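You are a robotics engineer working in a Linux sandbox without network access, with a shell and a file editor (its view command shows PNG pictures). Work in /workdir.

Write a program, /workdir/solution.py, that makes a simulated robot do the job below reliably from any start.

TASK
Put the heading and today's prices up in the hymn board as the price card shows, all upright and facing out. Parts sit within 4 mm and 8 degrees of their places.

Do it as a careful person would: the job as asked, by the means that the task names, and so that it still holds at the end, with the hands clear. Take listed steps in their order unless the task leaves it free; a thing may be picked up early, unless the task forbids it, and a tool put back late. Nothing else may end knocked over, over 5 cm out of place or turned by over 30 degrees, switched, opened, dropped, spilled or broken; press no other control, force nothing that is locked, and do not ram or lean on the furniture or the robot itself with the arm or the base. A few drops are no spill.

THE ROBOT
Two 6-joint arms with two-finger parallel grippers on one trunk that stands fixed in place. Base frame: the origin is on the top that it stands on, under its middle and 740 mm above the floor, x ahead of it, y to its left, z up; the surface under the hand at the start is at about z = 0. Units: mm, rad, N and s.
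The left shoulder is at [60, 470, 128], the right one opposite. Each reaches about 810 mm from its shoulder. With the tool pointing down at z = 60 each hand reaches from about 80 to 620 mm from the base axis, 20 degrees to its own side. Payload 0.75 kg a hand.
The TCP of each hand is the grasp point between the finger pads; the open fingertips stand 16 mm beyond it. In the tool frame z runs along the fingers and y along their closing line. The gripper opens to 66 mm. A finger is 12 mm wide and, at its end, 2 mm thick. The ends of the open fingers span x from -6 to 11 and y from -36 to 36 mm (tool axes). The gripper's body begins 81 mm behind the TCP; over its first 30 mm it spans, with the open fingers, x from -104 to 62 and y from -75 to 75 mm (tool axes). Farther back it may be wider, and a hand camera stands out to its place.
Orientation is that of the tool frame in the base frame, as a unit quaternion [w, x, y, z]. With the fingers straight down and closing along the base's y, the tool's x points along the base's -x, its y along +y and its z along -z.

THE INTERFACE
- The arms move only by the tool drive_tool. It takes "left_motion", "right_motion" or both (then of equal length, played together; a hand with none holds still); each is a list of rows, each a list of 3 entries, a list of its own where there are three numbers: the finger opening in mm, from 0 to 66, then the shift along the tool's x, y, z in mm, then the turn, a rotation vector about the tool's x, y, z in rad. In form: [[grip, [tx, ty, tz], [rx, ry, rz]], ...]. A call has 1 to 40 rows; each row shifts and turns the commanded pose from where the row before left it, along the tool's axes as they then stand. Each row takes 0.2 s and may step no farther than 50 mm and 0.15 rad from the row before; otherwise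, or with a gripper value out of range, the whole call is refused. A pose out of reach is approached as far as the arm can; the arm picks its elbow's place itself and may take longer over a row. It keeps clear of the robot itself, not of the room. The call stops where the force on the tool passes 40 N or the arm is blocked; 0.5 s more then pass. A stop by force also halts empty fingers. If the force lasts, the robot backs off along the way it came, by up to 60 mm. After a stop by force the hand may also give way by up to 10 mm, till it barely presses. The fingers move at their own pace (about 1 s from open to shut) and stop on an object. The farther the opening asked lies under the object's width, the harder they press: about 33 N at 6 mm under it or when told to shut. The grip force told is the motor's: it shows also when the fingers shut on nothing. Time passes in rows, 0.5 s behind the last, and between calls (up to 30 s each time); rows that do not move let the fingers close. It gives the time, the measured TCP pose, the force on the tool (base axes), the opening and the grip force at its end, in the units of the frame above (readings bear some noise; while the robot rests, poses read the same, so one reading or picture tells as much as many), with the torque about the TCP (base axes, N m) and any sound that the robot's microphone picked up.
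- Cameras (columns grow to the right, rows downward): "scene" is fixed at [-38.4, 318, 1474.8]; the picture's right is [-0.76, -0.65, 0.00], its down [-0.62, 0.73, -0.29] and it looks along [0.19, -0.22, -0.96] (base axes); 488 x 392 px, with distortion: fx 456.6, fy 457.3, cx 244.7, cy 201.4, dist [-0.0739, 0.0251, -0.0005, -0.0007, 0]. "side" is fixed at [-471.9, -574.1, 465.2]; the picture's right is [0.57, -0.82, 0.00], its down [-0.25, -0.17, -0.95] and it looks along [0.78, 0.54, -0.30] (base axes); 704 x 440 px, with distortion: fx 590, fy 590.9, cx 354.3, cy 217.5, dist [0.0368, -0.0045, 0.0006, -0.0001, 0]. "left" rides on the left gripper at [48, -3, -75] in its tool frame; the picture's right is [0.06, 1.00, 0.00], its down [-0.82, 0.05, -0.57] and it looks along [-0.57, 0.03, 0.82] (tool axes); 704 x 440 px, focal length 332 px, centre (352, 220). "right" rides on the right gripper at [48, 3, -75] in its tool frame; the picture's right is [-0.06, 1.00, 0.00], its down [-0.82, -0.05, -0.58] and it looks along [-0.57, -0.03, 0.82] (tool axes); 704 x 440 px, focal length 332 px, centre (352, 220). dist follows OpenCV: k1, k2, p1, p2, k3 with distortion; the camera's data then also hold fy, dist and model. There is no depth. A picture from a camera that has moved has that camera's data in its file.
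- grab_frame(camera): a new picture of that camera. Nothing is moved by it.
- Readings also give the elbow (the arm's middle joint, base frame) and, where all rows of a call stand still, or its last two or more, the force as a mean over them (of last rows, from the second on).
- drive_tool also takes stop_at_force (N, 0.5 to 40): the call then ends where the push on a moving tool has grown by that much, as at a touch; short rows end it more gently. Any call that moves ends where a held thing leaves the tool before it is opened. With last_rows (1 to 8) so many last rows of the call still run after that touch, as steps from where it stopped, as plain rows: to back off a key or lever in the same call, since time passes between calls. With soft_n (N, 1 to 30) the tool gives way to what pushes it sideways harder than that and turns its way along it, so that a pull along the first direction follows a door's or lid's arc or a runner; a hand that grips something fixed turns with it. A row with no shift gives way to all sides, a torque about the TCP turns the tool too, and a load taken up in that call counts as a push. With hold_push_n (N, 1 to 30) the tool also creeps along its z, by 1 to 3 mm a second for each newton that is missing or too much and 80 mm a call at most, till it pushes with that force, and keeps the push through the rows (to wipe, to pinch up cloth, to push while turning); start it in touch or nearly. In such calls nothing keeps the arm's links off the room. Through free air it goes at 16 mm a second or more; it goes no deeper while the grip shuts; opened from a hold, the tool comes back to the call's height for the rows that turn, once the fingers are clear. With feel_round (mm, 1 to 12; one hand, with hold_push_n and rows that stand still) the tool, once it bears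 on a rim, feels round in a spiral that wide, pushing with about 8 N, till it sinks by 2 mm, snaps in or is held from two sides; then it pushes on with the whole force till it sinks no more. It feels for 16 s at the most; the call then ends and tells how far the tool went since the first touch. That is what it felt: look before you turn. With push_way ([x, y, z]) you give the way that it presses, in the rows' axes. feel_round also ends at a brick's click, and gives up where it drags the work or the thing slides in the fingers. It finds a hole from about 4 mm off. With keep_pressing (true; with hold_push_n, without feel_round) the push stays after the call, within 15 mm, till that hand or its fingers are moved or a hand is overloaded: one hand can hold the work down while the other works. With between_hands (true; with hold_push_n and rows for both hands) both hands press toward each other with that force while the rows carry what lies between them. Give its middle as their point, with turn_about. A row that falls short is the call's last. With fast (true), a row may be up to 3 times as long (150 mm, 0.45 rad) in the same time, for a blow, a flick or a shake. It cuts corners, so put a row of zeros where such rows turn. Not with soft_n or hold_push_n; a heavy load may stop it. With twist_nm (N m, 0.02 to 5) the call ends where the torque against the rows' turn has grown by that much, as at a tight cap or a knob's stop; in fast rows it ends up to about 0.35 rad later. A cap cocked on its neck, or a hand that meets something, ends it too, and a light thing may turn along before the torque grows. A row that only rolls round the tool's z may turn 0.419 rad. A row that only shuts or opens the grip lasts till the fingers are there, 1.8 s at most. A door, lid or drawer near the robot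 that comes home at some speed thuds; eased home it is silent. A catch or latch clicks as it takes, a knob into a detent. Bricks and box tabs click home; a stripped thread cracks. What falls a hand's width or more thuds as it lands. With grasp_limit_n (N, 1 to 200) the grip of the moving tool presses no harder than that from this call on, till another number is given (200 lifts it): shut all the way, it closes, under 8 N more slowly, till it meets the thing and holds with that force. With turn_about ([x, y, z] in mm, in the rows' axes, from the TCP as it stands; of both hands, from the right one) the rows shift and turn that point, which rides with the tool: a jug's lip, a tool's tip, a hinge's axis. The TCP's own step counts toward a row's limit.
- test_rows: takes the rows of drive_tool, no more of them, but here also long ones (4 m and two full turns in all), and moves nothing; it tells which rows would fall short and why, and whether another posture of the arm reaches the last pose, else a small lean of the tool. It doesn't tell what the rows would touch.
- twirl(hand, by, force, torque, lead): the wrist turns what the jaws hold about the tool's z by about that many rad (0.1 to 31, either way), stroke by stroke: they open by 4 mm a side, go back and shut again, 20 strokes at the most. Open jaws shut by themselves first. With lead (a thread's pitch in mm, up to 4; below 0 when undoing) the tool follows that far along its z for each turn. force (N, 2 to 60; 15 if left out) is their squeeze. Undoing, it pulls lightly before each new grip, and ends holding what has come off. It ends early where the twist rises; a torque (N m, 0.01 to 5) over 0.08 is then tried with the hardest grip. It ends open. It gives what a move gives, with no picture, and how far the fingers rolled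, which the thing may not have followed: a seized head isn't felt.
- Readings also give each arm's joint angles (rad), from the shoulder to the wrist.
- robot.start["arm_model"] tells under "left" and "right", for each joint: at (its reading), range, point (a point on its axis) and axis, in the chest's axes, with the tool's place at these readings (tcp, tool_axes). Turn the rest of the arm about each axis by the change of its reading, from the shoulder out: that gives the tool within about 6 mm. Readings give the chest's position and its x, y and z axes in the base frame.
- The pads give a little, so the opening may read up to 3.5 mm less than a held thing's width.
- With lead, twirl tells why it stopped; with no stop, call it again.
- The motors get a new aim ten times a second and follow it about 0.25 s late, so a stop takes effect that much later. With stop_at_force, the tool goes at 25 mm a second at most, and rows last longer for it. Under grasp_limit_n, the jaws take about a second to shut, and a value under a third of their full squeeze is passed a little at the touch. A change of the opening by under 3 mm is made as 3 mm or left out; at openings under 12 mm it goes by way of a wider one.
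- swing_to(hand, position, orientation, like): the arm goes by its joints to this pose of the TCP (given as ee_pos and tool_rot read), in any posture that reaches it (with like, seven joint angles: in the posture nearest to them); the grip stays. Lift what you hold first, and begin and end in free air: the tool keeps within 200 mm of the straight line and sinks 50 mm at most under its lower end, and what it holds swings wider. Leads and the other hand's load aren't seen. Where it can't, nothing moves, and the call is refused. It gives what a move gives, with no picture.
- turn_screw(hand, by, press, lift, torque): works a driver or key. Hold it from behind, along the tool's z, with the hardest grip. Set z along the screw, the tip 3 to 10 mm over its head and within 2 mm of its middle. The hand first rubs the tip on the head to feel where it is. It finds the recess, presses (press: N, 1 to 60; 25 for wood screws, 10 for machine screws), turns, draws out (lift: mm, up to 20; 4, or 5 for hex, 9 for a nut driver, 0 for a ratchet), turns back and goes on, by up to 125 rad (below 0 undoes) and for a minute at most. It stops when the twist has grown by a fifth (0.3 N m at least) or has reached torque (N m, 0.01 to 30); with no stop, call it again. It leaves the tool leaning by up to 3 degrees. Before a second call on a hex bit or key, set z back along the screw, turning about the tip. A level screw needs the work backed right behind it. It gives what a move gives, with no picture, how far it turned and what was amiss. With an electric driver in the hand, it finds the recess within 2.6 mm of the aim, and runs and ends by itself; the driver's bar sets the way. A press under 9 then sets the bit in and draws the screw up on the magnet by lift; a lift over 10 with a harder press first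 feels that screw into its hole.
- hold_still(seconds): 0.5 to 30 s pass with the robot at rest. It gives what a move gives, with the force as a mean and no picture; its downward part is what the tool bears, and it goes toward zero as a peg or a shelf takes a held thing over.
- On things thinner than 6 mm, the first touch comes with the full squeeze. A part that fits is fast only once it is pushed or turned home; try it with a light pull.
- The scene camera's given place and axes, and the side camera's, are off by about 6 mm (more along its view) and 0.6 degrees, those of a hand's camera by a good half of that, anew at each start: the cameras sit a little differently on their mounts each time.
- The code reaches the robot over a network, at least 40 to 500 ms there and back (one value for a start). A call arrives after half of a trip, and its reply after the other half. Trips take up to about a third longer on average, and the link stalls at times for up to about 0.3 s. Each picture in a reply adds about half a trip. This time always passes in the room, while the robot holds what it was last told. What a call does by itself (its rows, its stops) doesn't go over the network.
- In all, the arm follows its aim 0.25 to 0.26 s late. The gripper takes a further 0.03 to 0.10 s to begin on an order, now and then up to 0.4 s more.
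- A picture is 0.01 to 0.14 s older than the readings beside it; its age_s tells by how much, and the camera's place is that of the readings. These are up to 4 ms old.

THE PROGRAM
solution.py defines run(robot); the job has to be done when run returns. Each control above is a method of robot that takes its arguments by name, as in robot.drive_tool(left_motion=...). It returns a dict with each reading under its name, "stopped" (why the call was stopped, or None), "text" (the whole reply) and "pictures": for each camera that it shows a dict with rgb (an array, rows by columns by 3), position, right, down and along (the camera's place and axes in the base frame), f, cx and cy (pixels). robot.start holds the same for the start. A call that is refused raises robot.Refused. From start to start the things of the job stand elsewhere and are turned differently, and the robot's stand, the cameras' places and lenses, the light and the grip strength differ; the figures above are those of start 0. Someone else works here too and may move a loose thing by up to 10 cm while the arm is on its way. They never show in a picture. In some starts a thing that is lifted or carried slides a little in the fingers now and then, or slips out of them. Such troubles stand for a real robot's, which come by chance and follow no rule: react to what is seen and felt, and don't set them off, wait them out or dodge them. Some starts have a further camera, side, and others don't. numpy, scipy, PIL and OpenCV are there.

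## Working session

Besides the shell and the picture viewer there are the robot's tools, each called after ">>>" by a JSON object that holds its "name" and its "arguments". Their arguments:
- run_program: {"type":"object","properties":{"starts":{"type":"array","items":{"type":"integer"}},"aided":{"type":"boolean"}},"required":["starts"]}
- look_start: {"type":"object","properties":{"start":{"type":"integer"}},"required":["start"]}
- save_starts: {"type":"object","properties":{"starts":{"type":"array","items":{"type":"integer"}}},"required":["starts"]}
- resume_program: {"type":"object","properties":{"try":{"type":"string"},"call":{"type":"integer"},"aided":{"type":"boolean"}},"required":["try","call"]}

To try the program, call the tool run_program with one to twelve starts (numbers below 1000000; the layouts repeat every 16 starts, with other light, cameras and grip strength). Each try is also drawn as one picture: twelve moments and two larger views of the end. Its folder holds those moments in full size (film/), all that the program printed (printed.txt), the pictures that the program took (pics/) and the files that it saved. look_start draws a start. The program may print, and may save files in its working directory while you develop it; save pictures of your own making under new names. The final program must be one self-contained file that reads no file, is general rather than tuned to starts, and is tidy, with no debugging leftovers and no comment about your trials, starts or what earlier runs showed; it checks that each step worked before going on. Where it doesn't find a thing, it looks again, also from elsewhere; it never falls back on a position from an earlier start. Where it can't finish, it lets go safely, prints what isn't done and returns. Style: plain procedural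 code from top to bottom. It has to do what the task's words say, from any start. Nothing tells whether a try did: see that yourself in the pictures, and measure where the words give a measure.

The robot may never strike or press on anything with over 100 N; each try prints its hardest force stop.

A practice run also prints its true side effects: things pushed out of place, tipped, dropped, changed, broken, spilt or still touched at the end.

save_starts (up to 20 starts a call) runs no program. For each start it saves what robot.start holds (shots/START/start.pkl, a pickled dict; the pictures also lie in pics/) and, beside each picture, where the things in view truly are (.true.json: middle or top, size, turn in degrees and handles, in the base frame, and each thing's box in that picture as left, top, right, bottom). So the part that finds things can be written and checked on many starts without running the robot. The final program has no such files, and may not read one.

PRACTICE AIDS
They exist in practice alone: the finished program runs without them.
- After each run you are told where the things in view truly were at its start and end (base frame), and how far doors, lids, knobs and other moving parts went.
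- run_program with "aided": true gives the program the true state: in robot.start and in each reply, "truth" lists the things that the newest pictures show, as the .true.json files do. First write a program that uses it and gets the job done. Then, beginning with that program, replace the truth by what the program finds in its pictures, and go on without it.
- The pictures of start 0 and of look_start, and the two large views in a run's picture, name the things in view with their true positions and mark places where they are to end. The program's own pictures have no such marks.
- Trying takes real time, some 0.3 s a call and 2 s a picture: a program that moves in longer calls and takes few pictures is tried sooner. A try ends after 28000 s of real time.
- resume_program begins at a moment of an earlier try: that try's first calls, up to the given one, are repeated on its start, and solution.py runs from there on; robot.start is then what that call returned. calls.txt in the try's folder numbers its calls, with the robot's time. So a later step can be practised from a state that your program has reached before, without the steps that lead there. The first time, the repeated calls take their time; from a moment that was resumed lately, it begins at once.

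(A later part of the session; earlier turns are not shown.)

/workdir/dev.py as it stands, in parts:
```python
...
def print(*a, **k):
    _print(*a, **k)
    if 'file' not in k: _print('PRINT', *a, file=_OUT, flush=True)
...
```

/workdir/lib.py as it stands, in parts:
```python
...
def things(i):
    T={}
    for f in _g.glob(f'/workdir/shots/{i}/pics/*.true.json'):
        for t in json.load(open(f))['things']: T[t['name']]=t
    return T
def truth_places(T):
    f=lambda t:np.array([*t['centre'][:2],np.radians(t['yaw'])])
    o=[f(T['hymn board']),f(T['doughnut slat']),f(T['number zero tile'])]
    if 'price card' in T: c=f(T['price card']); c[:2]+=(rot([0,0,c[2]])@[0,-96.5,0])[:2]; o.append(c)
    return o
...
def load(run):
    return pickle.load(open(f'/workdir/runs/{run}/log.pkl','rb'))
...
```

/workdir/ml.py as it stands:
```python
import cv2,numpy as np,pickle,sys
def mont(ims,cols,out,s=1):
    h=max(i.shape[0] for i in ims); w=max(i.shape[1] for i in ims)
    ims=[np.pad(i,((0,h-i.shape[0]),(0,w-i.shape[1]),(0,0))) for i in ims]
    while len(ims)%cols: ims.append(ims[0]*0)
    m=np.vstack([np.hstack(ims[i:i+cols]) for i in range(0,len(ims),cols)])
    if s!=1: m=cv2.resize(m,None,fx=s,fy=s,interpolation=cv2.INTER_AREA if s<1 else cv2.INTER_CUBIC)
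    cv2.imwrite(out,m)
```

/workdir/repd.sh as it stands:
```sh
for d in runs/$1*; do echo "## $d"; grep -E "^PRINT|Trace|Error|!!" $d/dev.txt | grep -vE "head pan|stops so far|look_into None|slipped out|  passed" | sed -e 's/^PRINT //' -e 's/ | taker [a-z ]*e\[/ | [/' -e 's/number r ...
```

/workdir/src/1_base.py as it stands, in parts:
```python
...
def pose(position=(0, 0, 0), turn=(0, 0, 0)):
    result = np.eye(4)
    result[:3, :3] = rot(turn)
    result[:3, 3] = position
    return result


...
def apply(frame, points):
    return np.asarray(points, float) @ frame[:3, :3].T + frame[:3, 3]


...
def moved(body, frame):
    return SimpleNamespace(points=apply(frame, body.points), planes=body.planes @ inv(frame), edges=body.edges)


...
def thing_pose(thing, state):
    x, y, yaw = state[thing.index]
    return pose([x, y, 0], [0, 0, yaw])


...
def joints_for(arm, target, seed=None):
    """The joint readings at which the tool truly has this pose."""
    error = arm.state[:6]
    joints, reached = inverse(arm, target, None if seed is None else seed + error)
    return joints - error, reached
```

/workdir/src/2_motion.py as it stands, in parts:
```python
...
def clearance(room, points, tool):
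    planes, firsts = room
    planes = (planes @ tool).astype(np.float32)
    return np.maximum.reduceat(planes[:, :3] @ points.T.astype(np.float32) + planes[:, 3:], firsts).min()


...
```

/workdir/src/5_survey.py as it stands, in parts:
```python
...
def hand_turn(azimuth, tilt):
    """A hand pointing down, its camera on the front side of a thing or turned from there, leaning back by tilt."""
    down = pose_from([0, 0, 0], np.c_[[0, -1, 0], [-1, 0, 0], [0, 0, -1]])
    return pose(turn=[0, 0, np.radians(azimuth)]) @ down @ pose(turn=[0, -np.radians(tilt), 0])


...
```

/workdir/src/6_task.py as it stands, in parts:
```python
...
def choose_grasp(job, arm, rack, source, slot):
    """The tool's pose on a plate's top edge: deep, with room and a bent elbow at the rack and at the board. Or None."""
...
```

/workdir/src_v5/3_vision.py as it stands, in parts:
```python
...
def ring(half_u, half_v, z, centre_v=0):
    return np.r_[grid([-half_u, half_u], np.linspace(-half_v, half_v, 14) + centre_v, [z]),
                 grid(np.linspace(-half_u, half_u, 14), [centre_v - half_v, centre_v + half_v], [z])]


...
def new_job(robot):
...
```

>>> {"name": "run_program", "arguments": {"starts": [134,135,136,137], "aided": true}}

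```text
start 134: the program ran to its end; ended at 1560 s after 844 calls; force stops 0; side effects: none; picture: runs/032_start134/film.png
truly, at the start (base frame, mm): hymn board middle [286.0, 38.0, 111.0], turned -87.0 degrees; heading board middle [528.0, 356.0, 50.0], turned -81.0 degrees; tea slat middle [478.0, 348.0, 38.0], turned -81.0 degrees; number eight tile middle [252.0, -182.0, 38.0], turned -74.0 degrees; number zero tile middle [211.0, -256.0, 38.0], turned -74.0 degrees; coffee slat middle [330.0, 324.0, 38.0], turned -81.0 degrees; number nine tile middle [169.0, -330.0, 38.0], turned -74.0 degrees; number five tile middle [268.0, -240.0, 38.0], turned -74.0 degrees; doughnut slat middle [429.0, 340.0, 38.0], turned -81.0 degrees; number six tile middle [194.0, -199.0, 38.0], turned -74.0 degrees; number five tile middle [137.0, -215.0, 38.0], turned -74.0 degrees; number two tile middle [284.0, -298.0, 38.0], turned -74.0 degrees; price card middle [527.0, -228.0, 133.0], turned -97.0 degrees; number seven tile middle [227.0, -314.0, 38.0], turned -74.0 degrees; number rack middle [211.0, -256.0, 9.0], turned -74.0 degrees; number three tile middle [153.0, -272.0, 38.0], turned -74.0 degrees
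truly, at the end (base frame, mm): hymn board middle [286.0, 38.0, 111.0], turned -87.0 degrees; heading board middle [527.0, 357.0, 50.0], turned -81.0 degrees; tea slat middle [307.0, 112.0, 148.0], turned -87.0 degrees; number eight tile middle [313.0, 15.0, 148.0], turned -86.0 degrees; number zero tile middle [315.0, -38.0, 148.0], turned -86.0 degrees; coffee slat middle [258.0, 109.0, 96.0], turned -87.0 degrees; number nine tile middle [263.0, 12.0, 96.0], turned -86.0 degrees; number five tile middle [266.0, -41.0, 96.0], turned -86.0 degrees; doughnut slat middle [208.0, 106.0, 44.0], turned -87.0 degrees; number six tile middle [213.0, 9.0, 44.0], turned -86.0 degrees; number five tile middle [216.0, -42.0, 44.0], turned -86.0 degrees; number three tile middle [152.0, -275.0, 38.0], turned -73.0 degrees; number seven tile middle [227.0, -316.0, 38.0], turned -74.0 degrees; number rack middle [210.0, -258.0, 9.0], turned -74.0 degrees; number two tile middle [284.0, -299.0, 38.0], turned -74.0 degrees; cocoa slat middle [379.0, 332.0, 38.0], turned -81.0 degrees
it slipped out of the fingers
it slipped out of the fingers
it slipped out of the fingers
it slipped out of the fingers
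it slipped out of the fingers
it slipped out of the fingers
Not done: the heading

start 135: the program ran to its end; ended at 1455 s after 820 calls; force stops 0; side effects: none; picture: runs/032_start135/film.png
truly, at the start (base frame, mm): hymn board middle [188.0, 108.0, 111.0], turned -83.0 degrees; heading board middle [407.0, 448.0, 50.0], turned -77.0 degrees; tea slat middle [358.0, 437.0, 38.0], turned -77.0 degrees; number eight tile middle [285.0, -169.0, 38.0], turned -113.0 degrees; number zero tile middle [206.0, -201.0, 38.0], turned -113.0 degrees; coffee slat middle [212.0, 404.0, 38.0], turned -77.0 degrees; number nine tile middle [127.0, -233.0, 38.0], turned -113.0 degrees; number five tile middle [261.0, -225.0, 38.0], turned -113.0 degrees; doughnut slat middle [309.0, 426.0, 38.0], turned -77.0 degrees; number six tile middle [229.0, -146.0, 38.0], turned -113.0 degrees; number five tile middle [174.0, -122.0, 38.0], turned -113.0 degrees; cocoa slat middle [261.0, 415.0, 38.0], turned -77.0 degrees; slat rack middle [309.0, 426.0, 9.0], turned -77.0 degrees; number two tile middle [238.0, -280.0, 38.0], turned -113.0 degrees; price card middle [523.0, -288.0, 133.0], turned -77.0 degrees; number seven tile middle [183.0, -256.0, 38.0], turned -113.0 degrees
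truly, at the end (base frame, mm): hymn board middle [188.0, 108.0, 111.0], turned -83.0 degrees; heading board middle [263.0, 116.0, 212.0], turned -83.0 degrees; tea slat middle [205.0, 183.0, 148.0], turned -83.0 degrees; number eight tile middle [216.0, 85.0, 148.0], turned -83.0 degrees; number zero tile middle [222.0, 35.0, 148.0], turned -83.0 degrees; coffee slat middle [155.0, 176.0, 96.0], turned -83.0 degrees; number nine tile middle [166.0, 79.0, 96.0], turned -83.0 degrees; number five tile middle [123.0, 23.0, 44.0], turned -83.0 degrees; doughnut slat middle [105.0, 170.0, 44.0], turned -83.0 degrees; number six tile middle [117.0, 74.0, 44.0], turned -83.0 degrees; number five tile middle [172.0, 29.0, 96.0], turned -83.0 degrees; number three tile middle [152.0, -178.0, 38.0], turned -113.0 degrees; number seven tile middle [183.0, -257.0, 38.0], turned -113.0 degrees; number two tile middle [232.0, -296.0, 38.0], turned -113.0 degrees; number rack middle [207.0, -202.0, 9.0], turned -113.0 degrees; cocoa slat middle [258.0, 414.0, 38.0], turned -77.0 degrees
it slipped out of the fingers
it slipped out of the fingers
it slipped out of the fingers
it slipped out of the fingers
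it slipped out of the fingers
it slipped out of the fingers
The heading and all prices are up.

start 136: the program ran to its end; ended at 1366 s after 779 calls; force stops 0; side effects: none; picture: runs/032_start136/film.png
truly, at the start (base frame, mm): hymn board middle [309.0, -59.0, 111.0], turned -94.0 degrees; heading board middle [383.0, 269.0, 50.0], turned -89.0 degrees; tea slat middle [333.0, 268.0, 38.0], turned -89.0 degrees; number eight tile middle [333.0, -294.0, 38.0], turned -83.0 degrees; number zero tile middle [281.0, -361.0, 38.0], turned -83.0 degrees; coffee slat middle [183.0, 267.0, 38.0], turned -89.0 degrees; number nine tile middle [229.0, -428.0, 38.0], turned -83.0 degrees; number five tile middle [340.0, -353.0, 38.0], turned -83.0 degrees; doughnut slat middle [283.0, 268.0, 38.0], turned -89.0 degrees; number six tile middle [274.0, -301.0, 38.0], turned -83.0 degrees; number five tile middle [214.0, -308.0, 38.0], turned -83.0 degrees; number two tile middle [348.0, -413.0, 38.0], turned -83.0 degrees; number three tile middle [221.0, -368.0, 38.0], turned -83.0 degrees; number rack middle [281.0, -361.0, 9.0], turned -83.0 degrees; number seven tile middle [288.0, -420.0, 38.0], turned -83.0 degrees; slat rack middle [283.0, 268.0, 9.0], turned -89.0 degrees
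truly, at the end (base frame, mm): hymn board middle [369.0, -73.0, 111.0], turned -94.0 degrees; heading board middle [383.0, 269.0, 50.0], turned -89.0 degrees; tea slat middle [400.0, -4.0, 148.0], turned -94.0 degrees; number eight tile middle [392.0, -100.0, 148.0], turned -94.0 degrees; number zero tile middle [388.0, -152.0, 148.0], turned -94.0 degrees; coffee slat middle [349.0, 0.0, 96.0], turned -94.0 degrees; number nine tile middle [342.0, -97.0, 96.0], turned -94.0 degrees; number five tile middle [338.0, -148.0, 96.0], turned -94.0 degrees; doughnut slat middle [300.0, 5.0, 44.0], turned -94.0 degrees; number six tile middle [293.0, -92.0, 44.0], turned -94.0 degrees; number five tile middle [289.0, -144.0, 44.0], turned -94.0 degrees; cocoa slat middle [233.0, 267.0, 38.0], turned -89.0 degrees; number three tile middle [222.0, -368.0, 38.0], turned -83.0 degrees; slat rack middle [283.0, 268.0, 9.0], turned -89.0 degrees; number rack middle [282.0, -361.0, 9.0], turned -83.0 degrees; number seven tile middle [289.0, -420.0, 38.0], turned -83.0 degrees
learn_arm: the board has been moved
it slipped out of the fingers
it slipped out of the fingers
it slipped out of the fingers
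it slipped out of the fingers
it slipped out of the fingers
pick: it is out of reach
pick: it is out of reach
pick: it is out of reach
pick: it is out of reach
pick failed again and again
look_into: the left arm has no way to a good view
look_into: the left arm has no way to a good view
look_into: the left arm has no way to a good view
look_into: the left arm has no way to a good view
look_into failed again and again
Not done: the heading

start 137: the program ran to its end; ended at 2400 s after 1146 calls; force stops 0; side effects: none; picture: runs/032_start137/film.png
truly, at the start (base frame, mm): hymn board middle [258.0, 55.0, 111.0], turned -94.0 degrees; heading board middle [402.0, 350.0, 50.0], turned -104.0 degrees; tea slat middle [354.0, 362.0, 38.0], turned -104.0 degrees; number eight tile middle [274.0, -203.0, 38.0], turned -102.0 degrees; number zero tile middle [203.0, -250.0, 38.0], turned -102.0 degrees; coffee slat middle [208.0, 400.0, 38.0], turned -104.0 degrees; number nine tile middle [132.0, -296.0, 38.0], turned -102.0 degrees; number five tile middle [262.0, -262.0, 38.0], turned -102.0 degrees; doughnut slat middle [305.0, 375.0, 38.0], turned -104.0 degrees; number six tile middle [216.0, -191.0, 38.0], turned -102.0 degrees; number five tile middle [157.0, -178.0, 38.0], turned -102.0 degrees; number two tile middle [249.0, -321.0, 38.0], turned -102.0 degrees; number rack middle [203.0, -250.0, 9.0], turned -102.0 degrees; number three tile middle [144.0, -237.0, 38.0], turned -102.0 degrees; cocoa slat middle [257.0, 387.0, 38.0], turned -104.0 degrees; number seven tile middle [191.0, -308.0, 38.0], turned -102.0 degrees
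truly, at the end (base frame, mm): hymn board middle [258.0, 55.0, 111.0], turned -94.0 degrees; heading board middle [416.0, 319.0, 44.0], turned -104.0 degrees; tea slat middle [342.0, 352.0, 50.0], turned -105.0 degrees; number eight tile middle [214.0, -398.0, 32.0], turned -107.0 degrees; number zero tile middle [278.0, -23.0, 148.0], turned -94.0 degrees; coffee slat middle [237.0, 129.0, 96.0], turned -93.0 degrees; number nine tile middle [232.0, 32.0, 96.0], turned -94.0 degrees; number five tile middle [234.0, -278.0, 21.0], turned -76.0 degrees; doughnut slat middle [187.0, 131.0, 44.0], turned -94.0 degrees; number six tile middle [182.0, 35.0, 44.0], turned -94.0 degrees; number five tile middle [228.0, -19.0, 96.0], turned -94.0 degrees; number three tile middle [140.0, -237.0, 38.0], turned -101.0 degrees; number seven tile middle [187.0, -308.0, 38.0], turned -101.0 degrees; number rack middle [198.0, -249.0, 9.0], turned -101.0 degrees; number two tile middle [246.0, -320.0, 38.0], turned -101.0 degrees; cocoa slat middle [255.0, 388.0, 38.0], turned -104.0 degrees
it slipped out of the fingers
there is no room to take the fallen plate
there is no room to take the fallen plate
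there is no room to take the fallen plate
there is no room to take the fallen plate
it slipped out of the fingers
there is no room to take the fallen plate
there is no room to take the fallen plate
there is no room to take the fallen plate
it slipped out of the fingers
it slipped out of the fingers
it slipped out of the fingers
it slipped out of the fingers
look_into: the hymn board isn't where it was
look_into: the hymn board isn't where it was
Not done: the bottom row's second digit, the top row's slat, the top row's first digit, the heading
```

```bash
cd /workdir && sh repd.sh 032 36
```

```text
## runs/032_start134
DROP tile way 120
found nr g258 b4 at [-165.  -46.    3.] up -1.0 r five tile e[-0. -0. -2.] tilt 90/91 call 146
taken [ 0. 13. 35.] [ 0. -1. -0.] op 41.0 r five tile e[ 0. -3. -1.] tilt 90/91 call 160
 meet giver r five tile e[-3. -3.  1.] tilt 129/131 | [-2.  1. -1.] tilt 129/131 call 171
 meet giver r five tile e[ 4. -1. -1.] tilt 75/76 | [-2. -3. -4.] tilt 75/76 call 188
DROP tile way 132
    !! drive_tool 310 None ['heard: thud']
found nr g278 b23 at [-66.  37.  21.] up -1.0  eight tile e[ 1.  0. -2.] tilt 90/90 call 340
taken [ 0. 13. 35.] [ 0. -1. -0.] op 41.0  eight tile e[ 0. -1. -0.] tilt 90/90 call 360
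 meet giver  eight tile e[-1. -1.  1.] tilt 110/110 | [ 1.  2. -1.] tilt 110/110 call 371
 meet giver  eight tile e[ 0.  0. -2.] tilt 85/85 | [ 1.  2. -5.] tilt 85/85 call 388
DROP slat way 71
found slat rack g949 b12 at [-1. -0. 38.] up 0.0 ughnut slat e[-1. -1. -0.] tilt 0/0 call 524
DROP slat way 128
    !! drive_tool 579 None ['heard: thud']
found slat rack g910 b68 at [ -14. -122.   32.] up -0.0 coffee slat e[-1. -1.  0.] tilt 0/0 call 609
DROP slat way 94
found slat rack g655 b69 at [ 2. 53. 44.] up 0.1 tea slat e[-2. -1. -0.] tilt 9/9 call 692
DROP heading way 76
found slat rack g361 b521 None call 769
found hymn board g155 b140 None call 778
found slat rack g0 b0 None call 781
found slat rack g41 b44 None call 790
found slat rack g29 b28 None call 805
found slat rack g47 b85 None call 821
found slat rack g89 b265 None call 837
found slat rack g0 b0 None call 840
Not done: the heading
## runs/032_start135
DROP tile way 127
found nr g246 b6 at [24. 51. 37.] up -0.9 r five tile e[-2. -0. -0.] tilt 59/58 call 134
taken [-0. 13. 49.] [-0. -1. -0.] op 40.8 r five tile e[-2.  2.  2.] tilt 60/58 call 153
 meet giver r five tile e[ 0.  2. -0.] tilt 84/83 | [ 1.  2. -0.] tilt 84/83 call 164
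 meet giver r five tile e[2. 2. 4.] tilt 55/55 | [5. 3. 2.] tilt 55/55 call 182
DROP tile way 124
found nr g530 b8 at [-47. 108.   3.] up 1.0  eight tile e[0. 0. 1.] tilt 90/90 call 322
taken [  0. -13.  41.] [ 0.  1. -0.] op 40.8  eight tile e[1. 1. 1.] tilt 90/90 call 335
 meet giver  eight tile e[-2. -0. -1.] tilt 125/125 | [-3. -1. -0.] tilt 125/125 call 347
 meet giver  eight tile e[-3.  3. -1.] tilt 77/76 | [-2.  2. -2.] tilt 77/76 call 365
DROP slat way 81
found slat rack g1041 b117 at [ 1. -1. 38.] up 0.0 ughnut slat e[ 2. -1. -0.] tilt 0/1 call 498
DROP slat way 86
found slat rack g1075 b54 at [  4. -93.  50.] up -0.0 coffee slat e[ 1. -3. -0.] tilt 0/0 call 584
DROP slat way 83
found slat rack g565 b52 at [ 1. 50. 38.] up 0.0 tea slat e[ 2. -2. -0.] tilt 0/0 call 664
DROP heading way 88
found slat rack g535 b101 at [24. 70. 21.] up -1.0 ading board e[ 2. -0.  2.] tilt 90/89 call 745
taken [-77.  13.  29.] [-0. -1. -0.] op 54.7 ading board e[ 8. -1. -6.] tilt 90/90 call 758
 meet giver ading board e[ 5. -5. -7.] tilt 108/113 | [ 6. -3. -8.] tilt 108/113 call 769
 meet giver ading board e[ 7. -0. -9.] tilt 36/42 | [ 9.  2. -9.] tilt 36/42 call 786
The heading and all prices are up.
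## runs/032_start136
learn_arm: the board has been moved
DROP tile way 110
found nr g262 b1 at [-153.  -57.    3.] up -1.0 r five tile e[ 0.  0. -0.] tilt 90/91 call 153
taken [ 0. 13. 35.] [ 0. -1. -0.] op 40.8 r five tile e[ 0. -1. -1.] tilt 90/91 call 166
 meet giver r five tile e[-2. -2.  1.] tilt 128/130 | [-2. -2.  2.] tilt 128/130 call 177
 meet giver r five tile e[-7. -3.  2.] tilt 103/102 | [-9. -1.  1.] tilt 103/102 call 194
DROP tile way 121
found nr g412 b2 at [-63.  67.  51.] up -0.0  eight tile e[ 1. -0. -1.] tilt 0/1 call 337
DROP slat way 118
found slat rack g1107 b15 at [54. 11. 50.] up -0.0 ughnut slat e[-1. -0. -0.] tilt 0/0 call 471
DROP slat way 126
    !! drive_tool 520 None ['heard: thud']
found slat rack g1076 b64 at [ 41. -79.  50.] up -0.0 coffee slat e[-1.  0. -0.] tilt 0/0 call 551
DROP slat way 97
found slat rack g600 b17 at [ 6. 50. 44.] up -0.0 tea slat e[-2.  0. -0.] tilt 6/6 call 635
pick: it is out of reach
pick: it is out of reach
pick: it is out of reach
pick: it is out of reach
pick failed again and again
look_into: the left arm has no way to a good view
look_into: the left arm has no way to a good view
look_into: the left arm has no way to a good view
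look_into: the left arm has no way to a good view
look_into failed again and again
Not done: the heading
## runs/032_start137
DROP tile way 120
found nr g546 b3 at [22. 41. 22.] up 1.0 r five tile e[-1.  1.  2.] tilt 90/89 call 137
there is no room to take the fallen plate
found nr g548 b1 at [22. 41. 22.] up 1.0 r five tile e[-0.  1.  2.] tilt 90/90 call 167
there is no room to take the fallen plate
found nr g546 b3 at [22. 41. 22.] up 1.0 r five tile e[0. 1. 3.] tilt 90/90 call 197
there is no room to take the fallen plate
found nr g547 b1 at [22. 41. 22.] up 1.0 r five tile e[0. 1. 3.] tilt 90/90 call 227
there is no room to take the fallen plate
found nr g544 b2 at [22. 41. 22.] up 1.0 r five tile e[0. 1. 3.] tilt 90/90 call 257
DROP tile way 92
found nr g273 b45 at [22. 41. 22.] up 1.0 r five tile e[0. 1. 2.] tilt 90/89 call 377
there is no room to take the fallen plate
found nr g281 b42 at [22. 41. 22.] up 1.0 r five tile e[0. 1. 2.] tilt 90/90 call 406
there is no room to take the fallen plate
found nr g281 b42 at [22. 41. 22.] up 1.0 r five tile e[0. 1. 2.] tilt 90/90 call 435
there is no room to take the fallen plate
found nr g82 b40 None call 463
found hymn board g10 b30 None call 472
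found nr g10 b18 None call 484
found nr g60 b21 None call 493
found nr g14 b44 None call 508
found nr g58 b55 None call 524
found nr g65 b46 None call 540
found nr g32 b37 None call 555
DROP slat way 132
    !! drive_tool 630 None ['heard: thud']
found slat rack g933 b60 at [  6. -26.  50.] up 0.0 ughnut slat e[ 0. -5. -0.] tilt 0/0 call 661
taken [51.  0. 50.] [-0.5  0.  -0.9] op 4.8 ughnut slat e[ 1. -5.  1.] tilt 1/0 call 673
 meet giver ughnut slat e[4. 1. 3.] tilt 50/50 | [3. 2. 4.] tilt 50/50 call 685
 meet giver ughnut slat e[-0.  0.  4.] tilt 74/74 | [0. 0. 4.] tilt 74/74 call 702
DROP slat way 84
found slat rack g803 b11 at [  -1. -101.   38.] up 0.0 coffee slat e[ 1. -5. -0.] tilt 0/0 call 777
DROP slat way 113
found slat rack g371 b187 None call 860
found hymn board g35 b118 None call 875
```

```bash
cd /workdir && grep -h "MOVED hymn" runs/*/dev.txt | sed 's/MOVED hymn board//' | sort | uniq | cut -c1-80 | awk '{print}' | head -30; ls shots | wc -l; cat > t_reach.py <<'E'
from lib import *
import sys
def layout(i):
    start=pickle.load(open(f'shots/{i}/start.pkl','rb')); job=new_job(SimpleNamespace(start=start)); P=truth_places(things(i))
    for t,p in zip(job.things,P):
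        t.scene_place=p
        for a in job.arms: a.state[t.index]=p; a.seen.add(t.name)
    for a in job.arms: a.joints=joints_for(a,pose([15,a.side*235,290])@hand_turn(90+a.side*80,12))[0]
    return job
def free(job):
    a=job.arms[0]; B=thing_pose(job.board,a.state); pts=apply(B,ring(157,92,10))
    return all(clearance((moved(t.solids[0],thing_pose(t,a.state)).planes,[0]),pts,np.eye(4))>3 for t in job.things[1:] if t.scene_place is not None) and np.linalg.norm(pts[:,:2],axis=1).min()>60
if __name__=='__main__':
  ids=sorted(int(d.split('/')[1]) for d in _g.glob('shots/*')); R=np.random.default_rng(int(sys.argv[1])); n=bad=0
  for i in ids[int(sys.argv[1])::2][:int(sys.argv[2])]:
    try: job=layout(i)
    except KeyError: continue
    b0=job.arms[0].state[9:12].copy()
    for rep in range(4):
        for _ in range(50):
            ang=R.uniform(0,6.28); d=R.uniform(55,100)*np.array([np.cos(ang),np.sin(ang),0])
            for a in job.arms: a.state[9:12]=b0+d
            if free(job): break
        else: continue
        out=[]
        for si,(ai,rack,src) in {1:(1,job.tiles,3),7:(1,job.tiles,6),0:(0,job.slats,2),6:(0,job.slats,3),9:(0,job.slats,4)}.items():
            for k,s in enumerate(job.board.slots): s.filled=(k<si and s.kind=='tile') if ai==1 else (s.kind=='tile' or k<si)
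            g=choose_grasp(job,job.arms[ai],rack,rack.slots[src],job.board.slots[si])
            out.append('--' if g is None else '%.0f'%np.degrees(np.arccos(-g[2,2]))+('' if abs(g[0,3])<1 else '@%.0f'%g[0,3]))
        n+=1; bad+='--' in out
        if '--' in out or '@' in ''.join(out): print(i,(b0+d)[:2].round(),d[:2].round(),'%.0f'%np.degrees(b0[2]),out,flush=True)
  print(bad,'of',n)
E
export OMP_NUM_THREADS=1; (python t_reach.py 0 16 > v/a.txt 2>&1 &  python t_reach.py 1 16 > v/b.txt 2>&1; wait); cat v/a.txt v/b.txt | cut -c1-200
```

```text
 [188.0, 108.0, 111.0] -83.0 [264.0, 94.0, 111.0] -86.0 call 15
 [243.0, 95.0, 111.0] -99.0 [336.0, 67.0, 111.0] -100.0 call 4
 [282.0, -44.0, 111.0] -84.0 [308.0, -87.0, 111.0] -87.0 call 15
 [283.0, -64.0, 111.0] -91.0 [324.0, -21.0, 111.0] -89.0 call 12
 [286.0, 38.0, 111.0] -87.0 [186.0, 54.0, 111.0] -90.0 call 12
 [286.0, 38.0, 111.0] -87.0 [240.0, 54.0, 111.0] -86.0 call 9
 [309.0, -59.0, 111.0] -94.0 [369.0, -73.0, 111.0] -94.0 call 15
 [330.0, 52.0, 111.0] -81.0 [376.0, -15.0, 111.0] -82.0 call 9
 [338.0, 60.0, 111.0] -88.0 [239.0, 74.0, 111.0] -88.0 call 11
 [338.0, 60.0, 111.0] -88.0 [266.0, 31.0, 111.0] -88.0 call 7
96
Traceback (most recent call last):
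  File "/workdir/t_reach.py", line 14, in <module>
    ids=sorted(int(d.split('/')[1]) for d in _g.glob('shots/*')); R=np.random.default_rng(int(sys.argv[1])); n=bad=0
                                             ^^
NameError: name '_g' is not defined
Traceback (most recent call last):
  File "/workdir/t_reach.py", line 14, in <module>
    ids=sorted(int(d.split('/')[1]) for d in _g.glob('shots/*')); R=np.random.default_rng(int(sys.argv[1])); n=bad=0
                                             ^^
NameError: name '_g' is not defined
```

```bash
cd /workdir && ls && wc -l src/*.py && cat mk.sh mkd.sh && cat t_reach.py
```

```text
V.pkl
V2.pkl
an1.py
an2.py
an3.py
ba0.py
blobs.py
card.py
dev.py
dev.txt
dev_collect.py
dev_drop.py
dev_slip.py
e2.py
e3.py
ed.py
final_v5.py
fing.py
fitb.py
fitb2.py
kin.py
lib.py
mk.sh
mkd.sh
ml.py
mont.py
mv.py
pics
reach.py
rep.py
rep2.py
repd.sh
runs
scene2.pkl
shots
solution.py
src
src_v1
src_v2
src_v3
src_v4
src_v5
start0
t_a.py
t_b.py
t_ba.py
t_c.py
t_card.py
t_cov.py
t_d0.py
t_d1.py
t_d2.py
t_d3.py
t_d4.py
t_d5.py
t_f.py
t_g.py
t_g2.py
t_geo.py
t_h.py
t_lens.py
t_m.py
t_p.py
t_park.py
t_r.py
t_re.py
t_reach.py
t_rim.py
t_rk.py
t_scene.py
t_scene2.py
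t_slides.py
t_track.py
t_v.py
t_w.py
t_x.py
v
  295 src/1_base.py
  229 src/2_motion.py
  422 src/3_vision.py
   63 src/4_reading.py
  141 src/5_survey.py
  206 src/6_task.py
  234 src/7_fallen.py
   88 src/8_job.py
 1678 total
cd /workdir; cat src/[0-9]*.py > solution.py; [ "$1" = final ] || cat dev.py >> solution.py; python -c "import solution"
sh mk.sh; cat dev_drop.py >> solution.py; printf 'DROP_WAY = (%s)\n_DROP["plan"] = %s\n' "$1" "$2" >> solution.py; python -c "import solution"
from lib import *
import sys
def layout(i):
    start=pickle.load(open(f'shots/{i}/start.pkl','rb')); job=new_job(SimpleNamespace(start=start)); P=truth_places(things(i))
    for t,p in zip(job.things,P):
        t.scene_place=p
        for a in job.arms: a.state[t.index]=p; a.seen.add(t.name)
    for a in job.arms: a.joints=joints_for(a,pose([15,a.side*235,290])@hand_turn(90+a.side*80,12))[0]
    return job
def free(job):
    a=job.arms[0]; B=thing_pose(job.board,a.state); pts=apply(B,ring(157,92,10))
    return all(clearance((moved(t.solids[0],thing_pose(t,a.state)).planes,[0]),pts,np.eye(4))>3 for t in job.things[1:] if t.scene_place is not None) and np.linalg.norm(pts[:,:2],axis=1).min()>60
if __name__=='__main__':
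  ids=sorted(int(d.split('/')[1]) for d in _g.glob('shots/*')); R=np.random.default_rng(int(sys.argv[1])); n=bad=0
  for i in ids[int(sys.argv[1])::2][:int(sys.argv[2])]:
    try: job=layout(i)
    except KeyError: continue
    b0=job.arms[0].state[9:12].copy()
    for rep in range(4):
        for _ in range(50):
            ang=R.uniform(0,6.28); d=R.uniform(55,100)*np.array([np.cos(ang),np.sin(ang),0])
            for a in job.arms: a.state[9:12]=b0+d
            if free(job): break
        else: continue
        out=[]
        for si,(ai,rack,src) in {1:(1,job.tiles,3),7:(1,job.tiles,6),0:(0,job.slats,2),6:(0,job.slats,3),9:(0,job.slats,4)}.items():
            for k,s in enumerate(job.board.slots): s.filled=(k<si and s.kind=='tile') if ai==1 else (s.kind=='tile' or k<si)
            g=choose_grasp(job,job.arms[ai],rack,rack.slots[src],job.board.slots[si])
            out.append('--' if g is None else '%.0f'%np.degrees(np.arccos(-g[2,2]))+('' if abs(g[0,3])<1 else '@%.0f'%g[0,3]))
        n+=1; bad+='--' in out
        if '--' in out or '@' in ''.join(out): print(i,(b0+d)[:2].round(),d[:2].round(),'%.0f'%np.degrees(b0[2]),out,flush=True)
  print(bad,'of',n)
```

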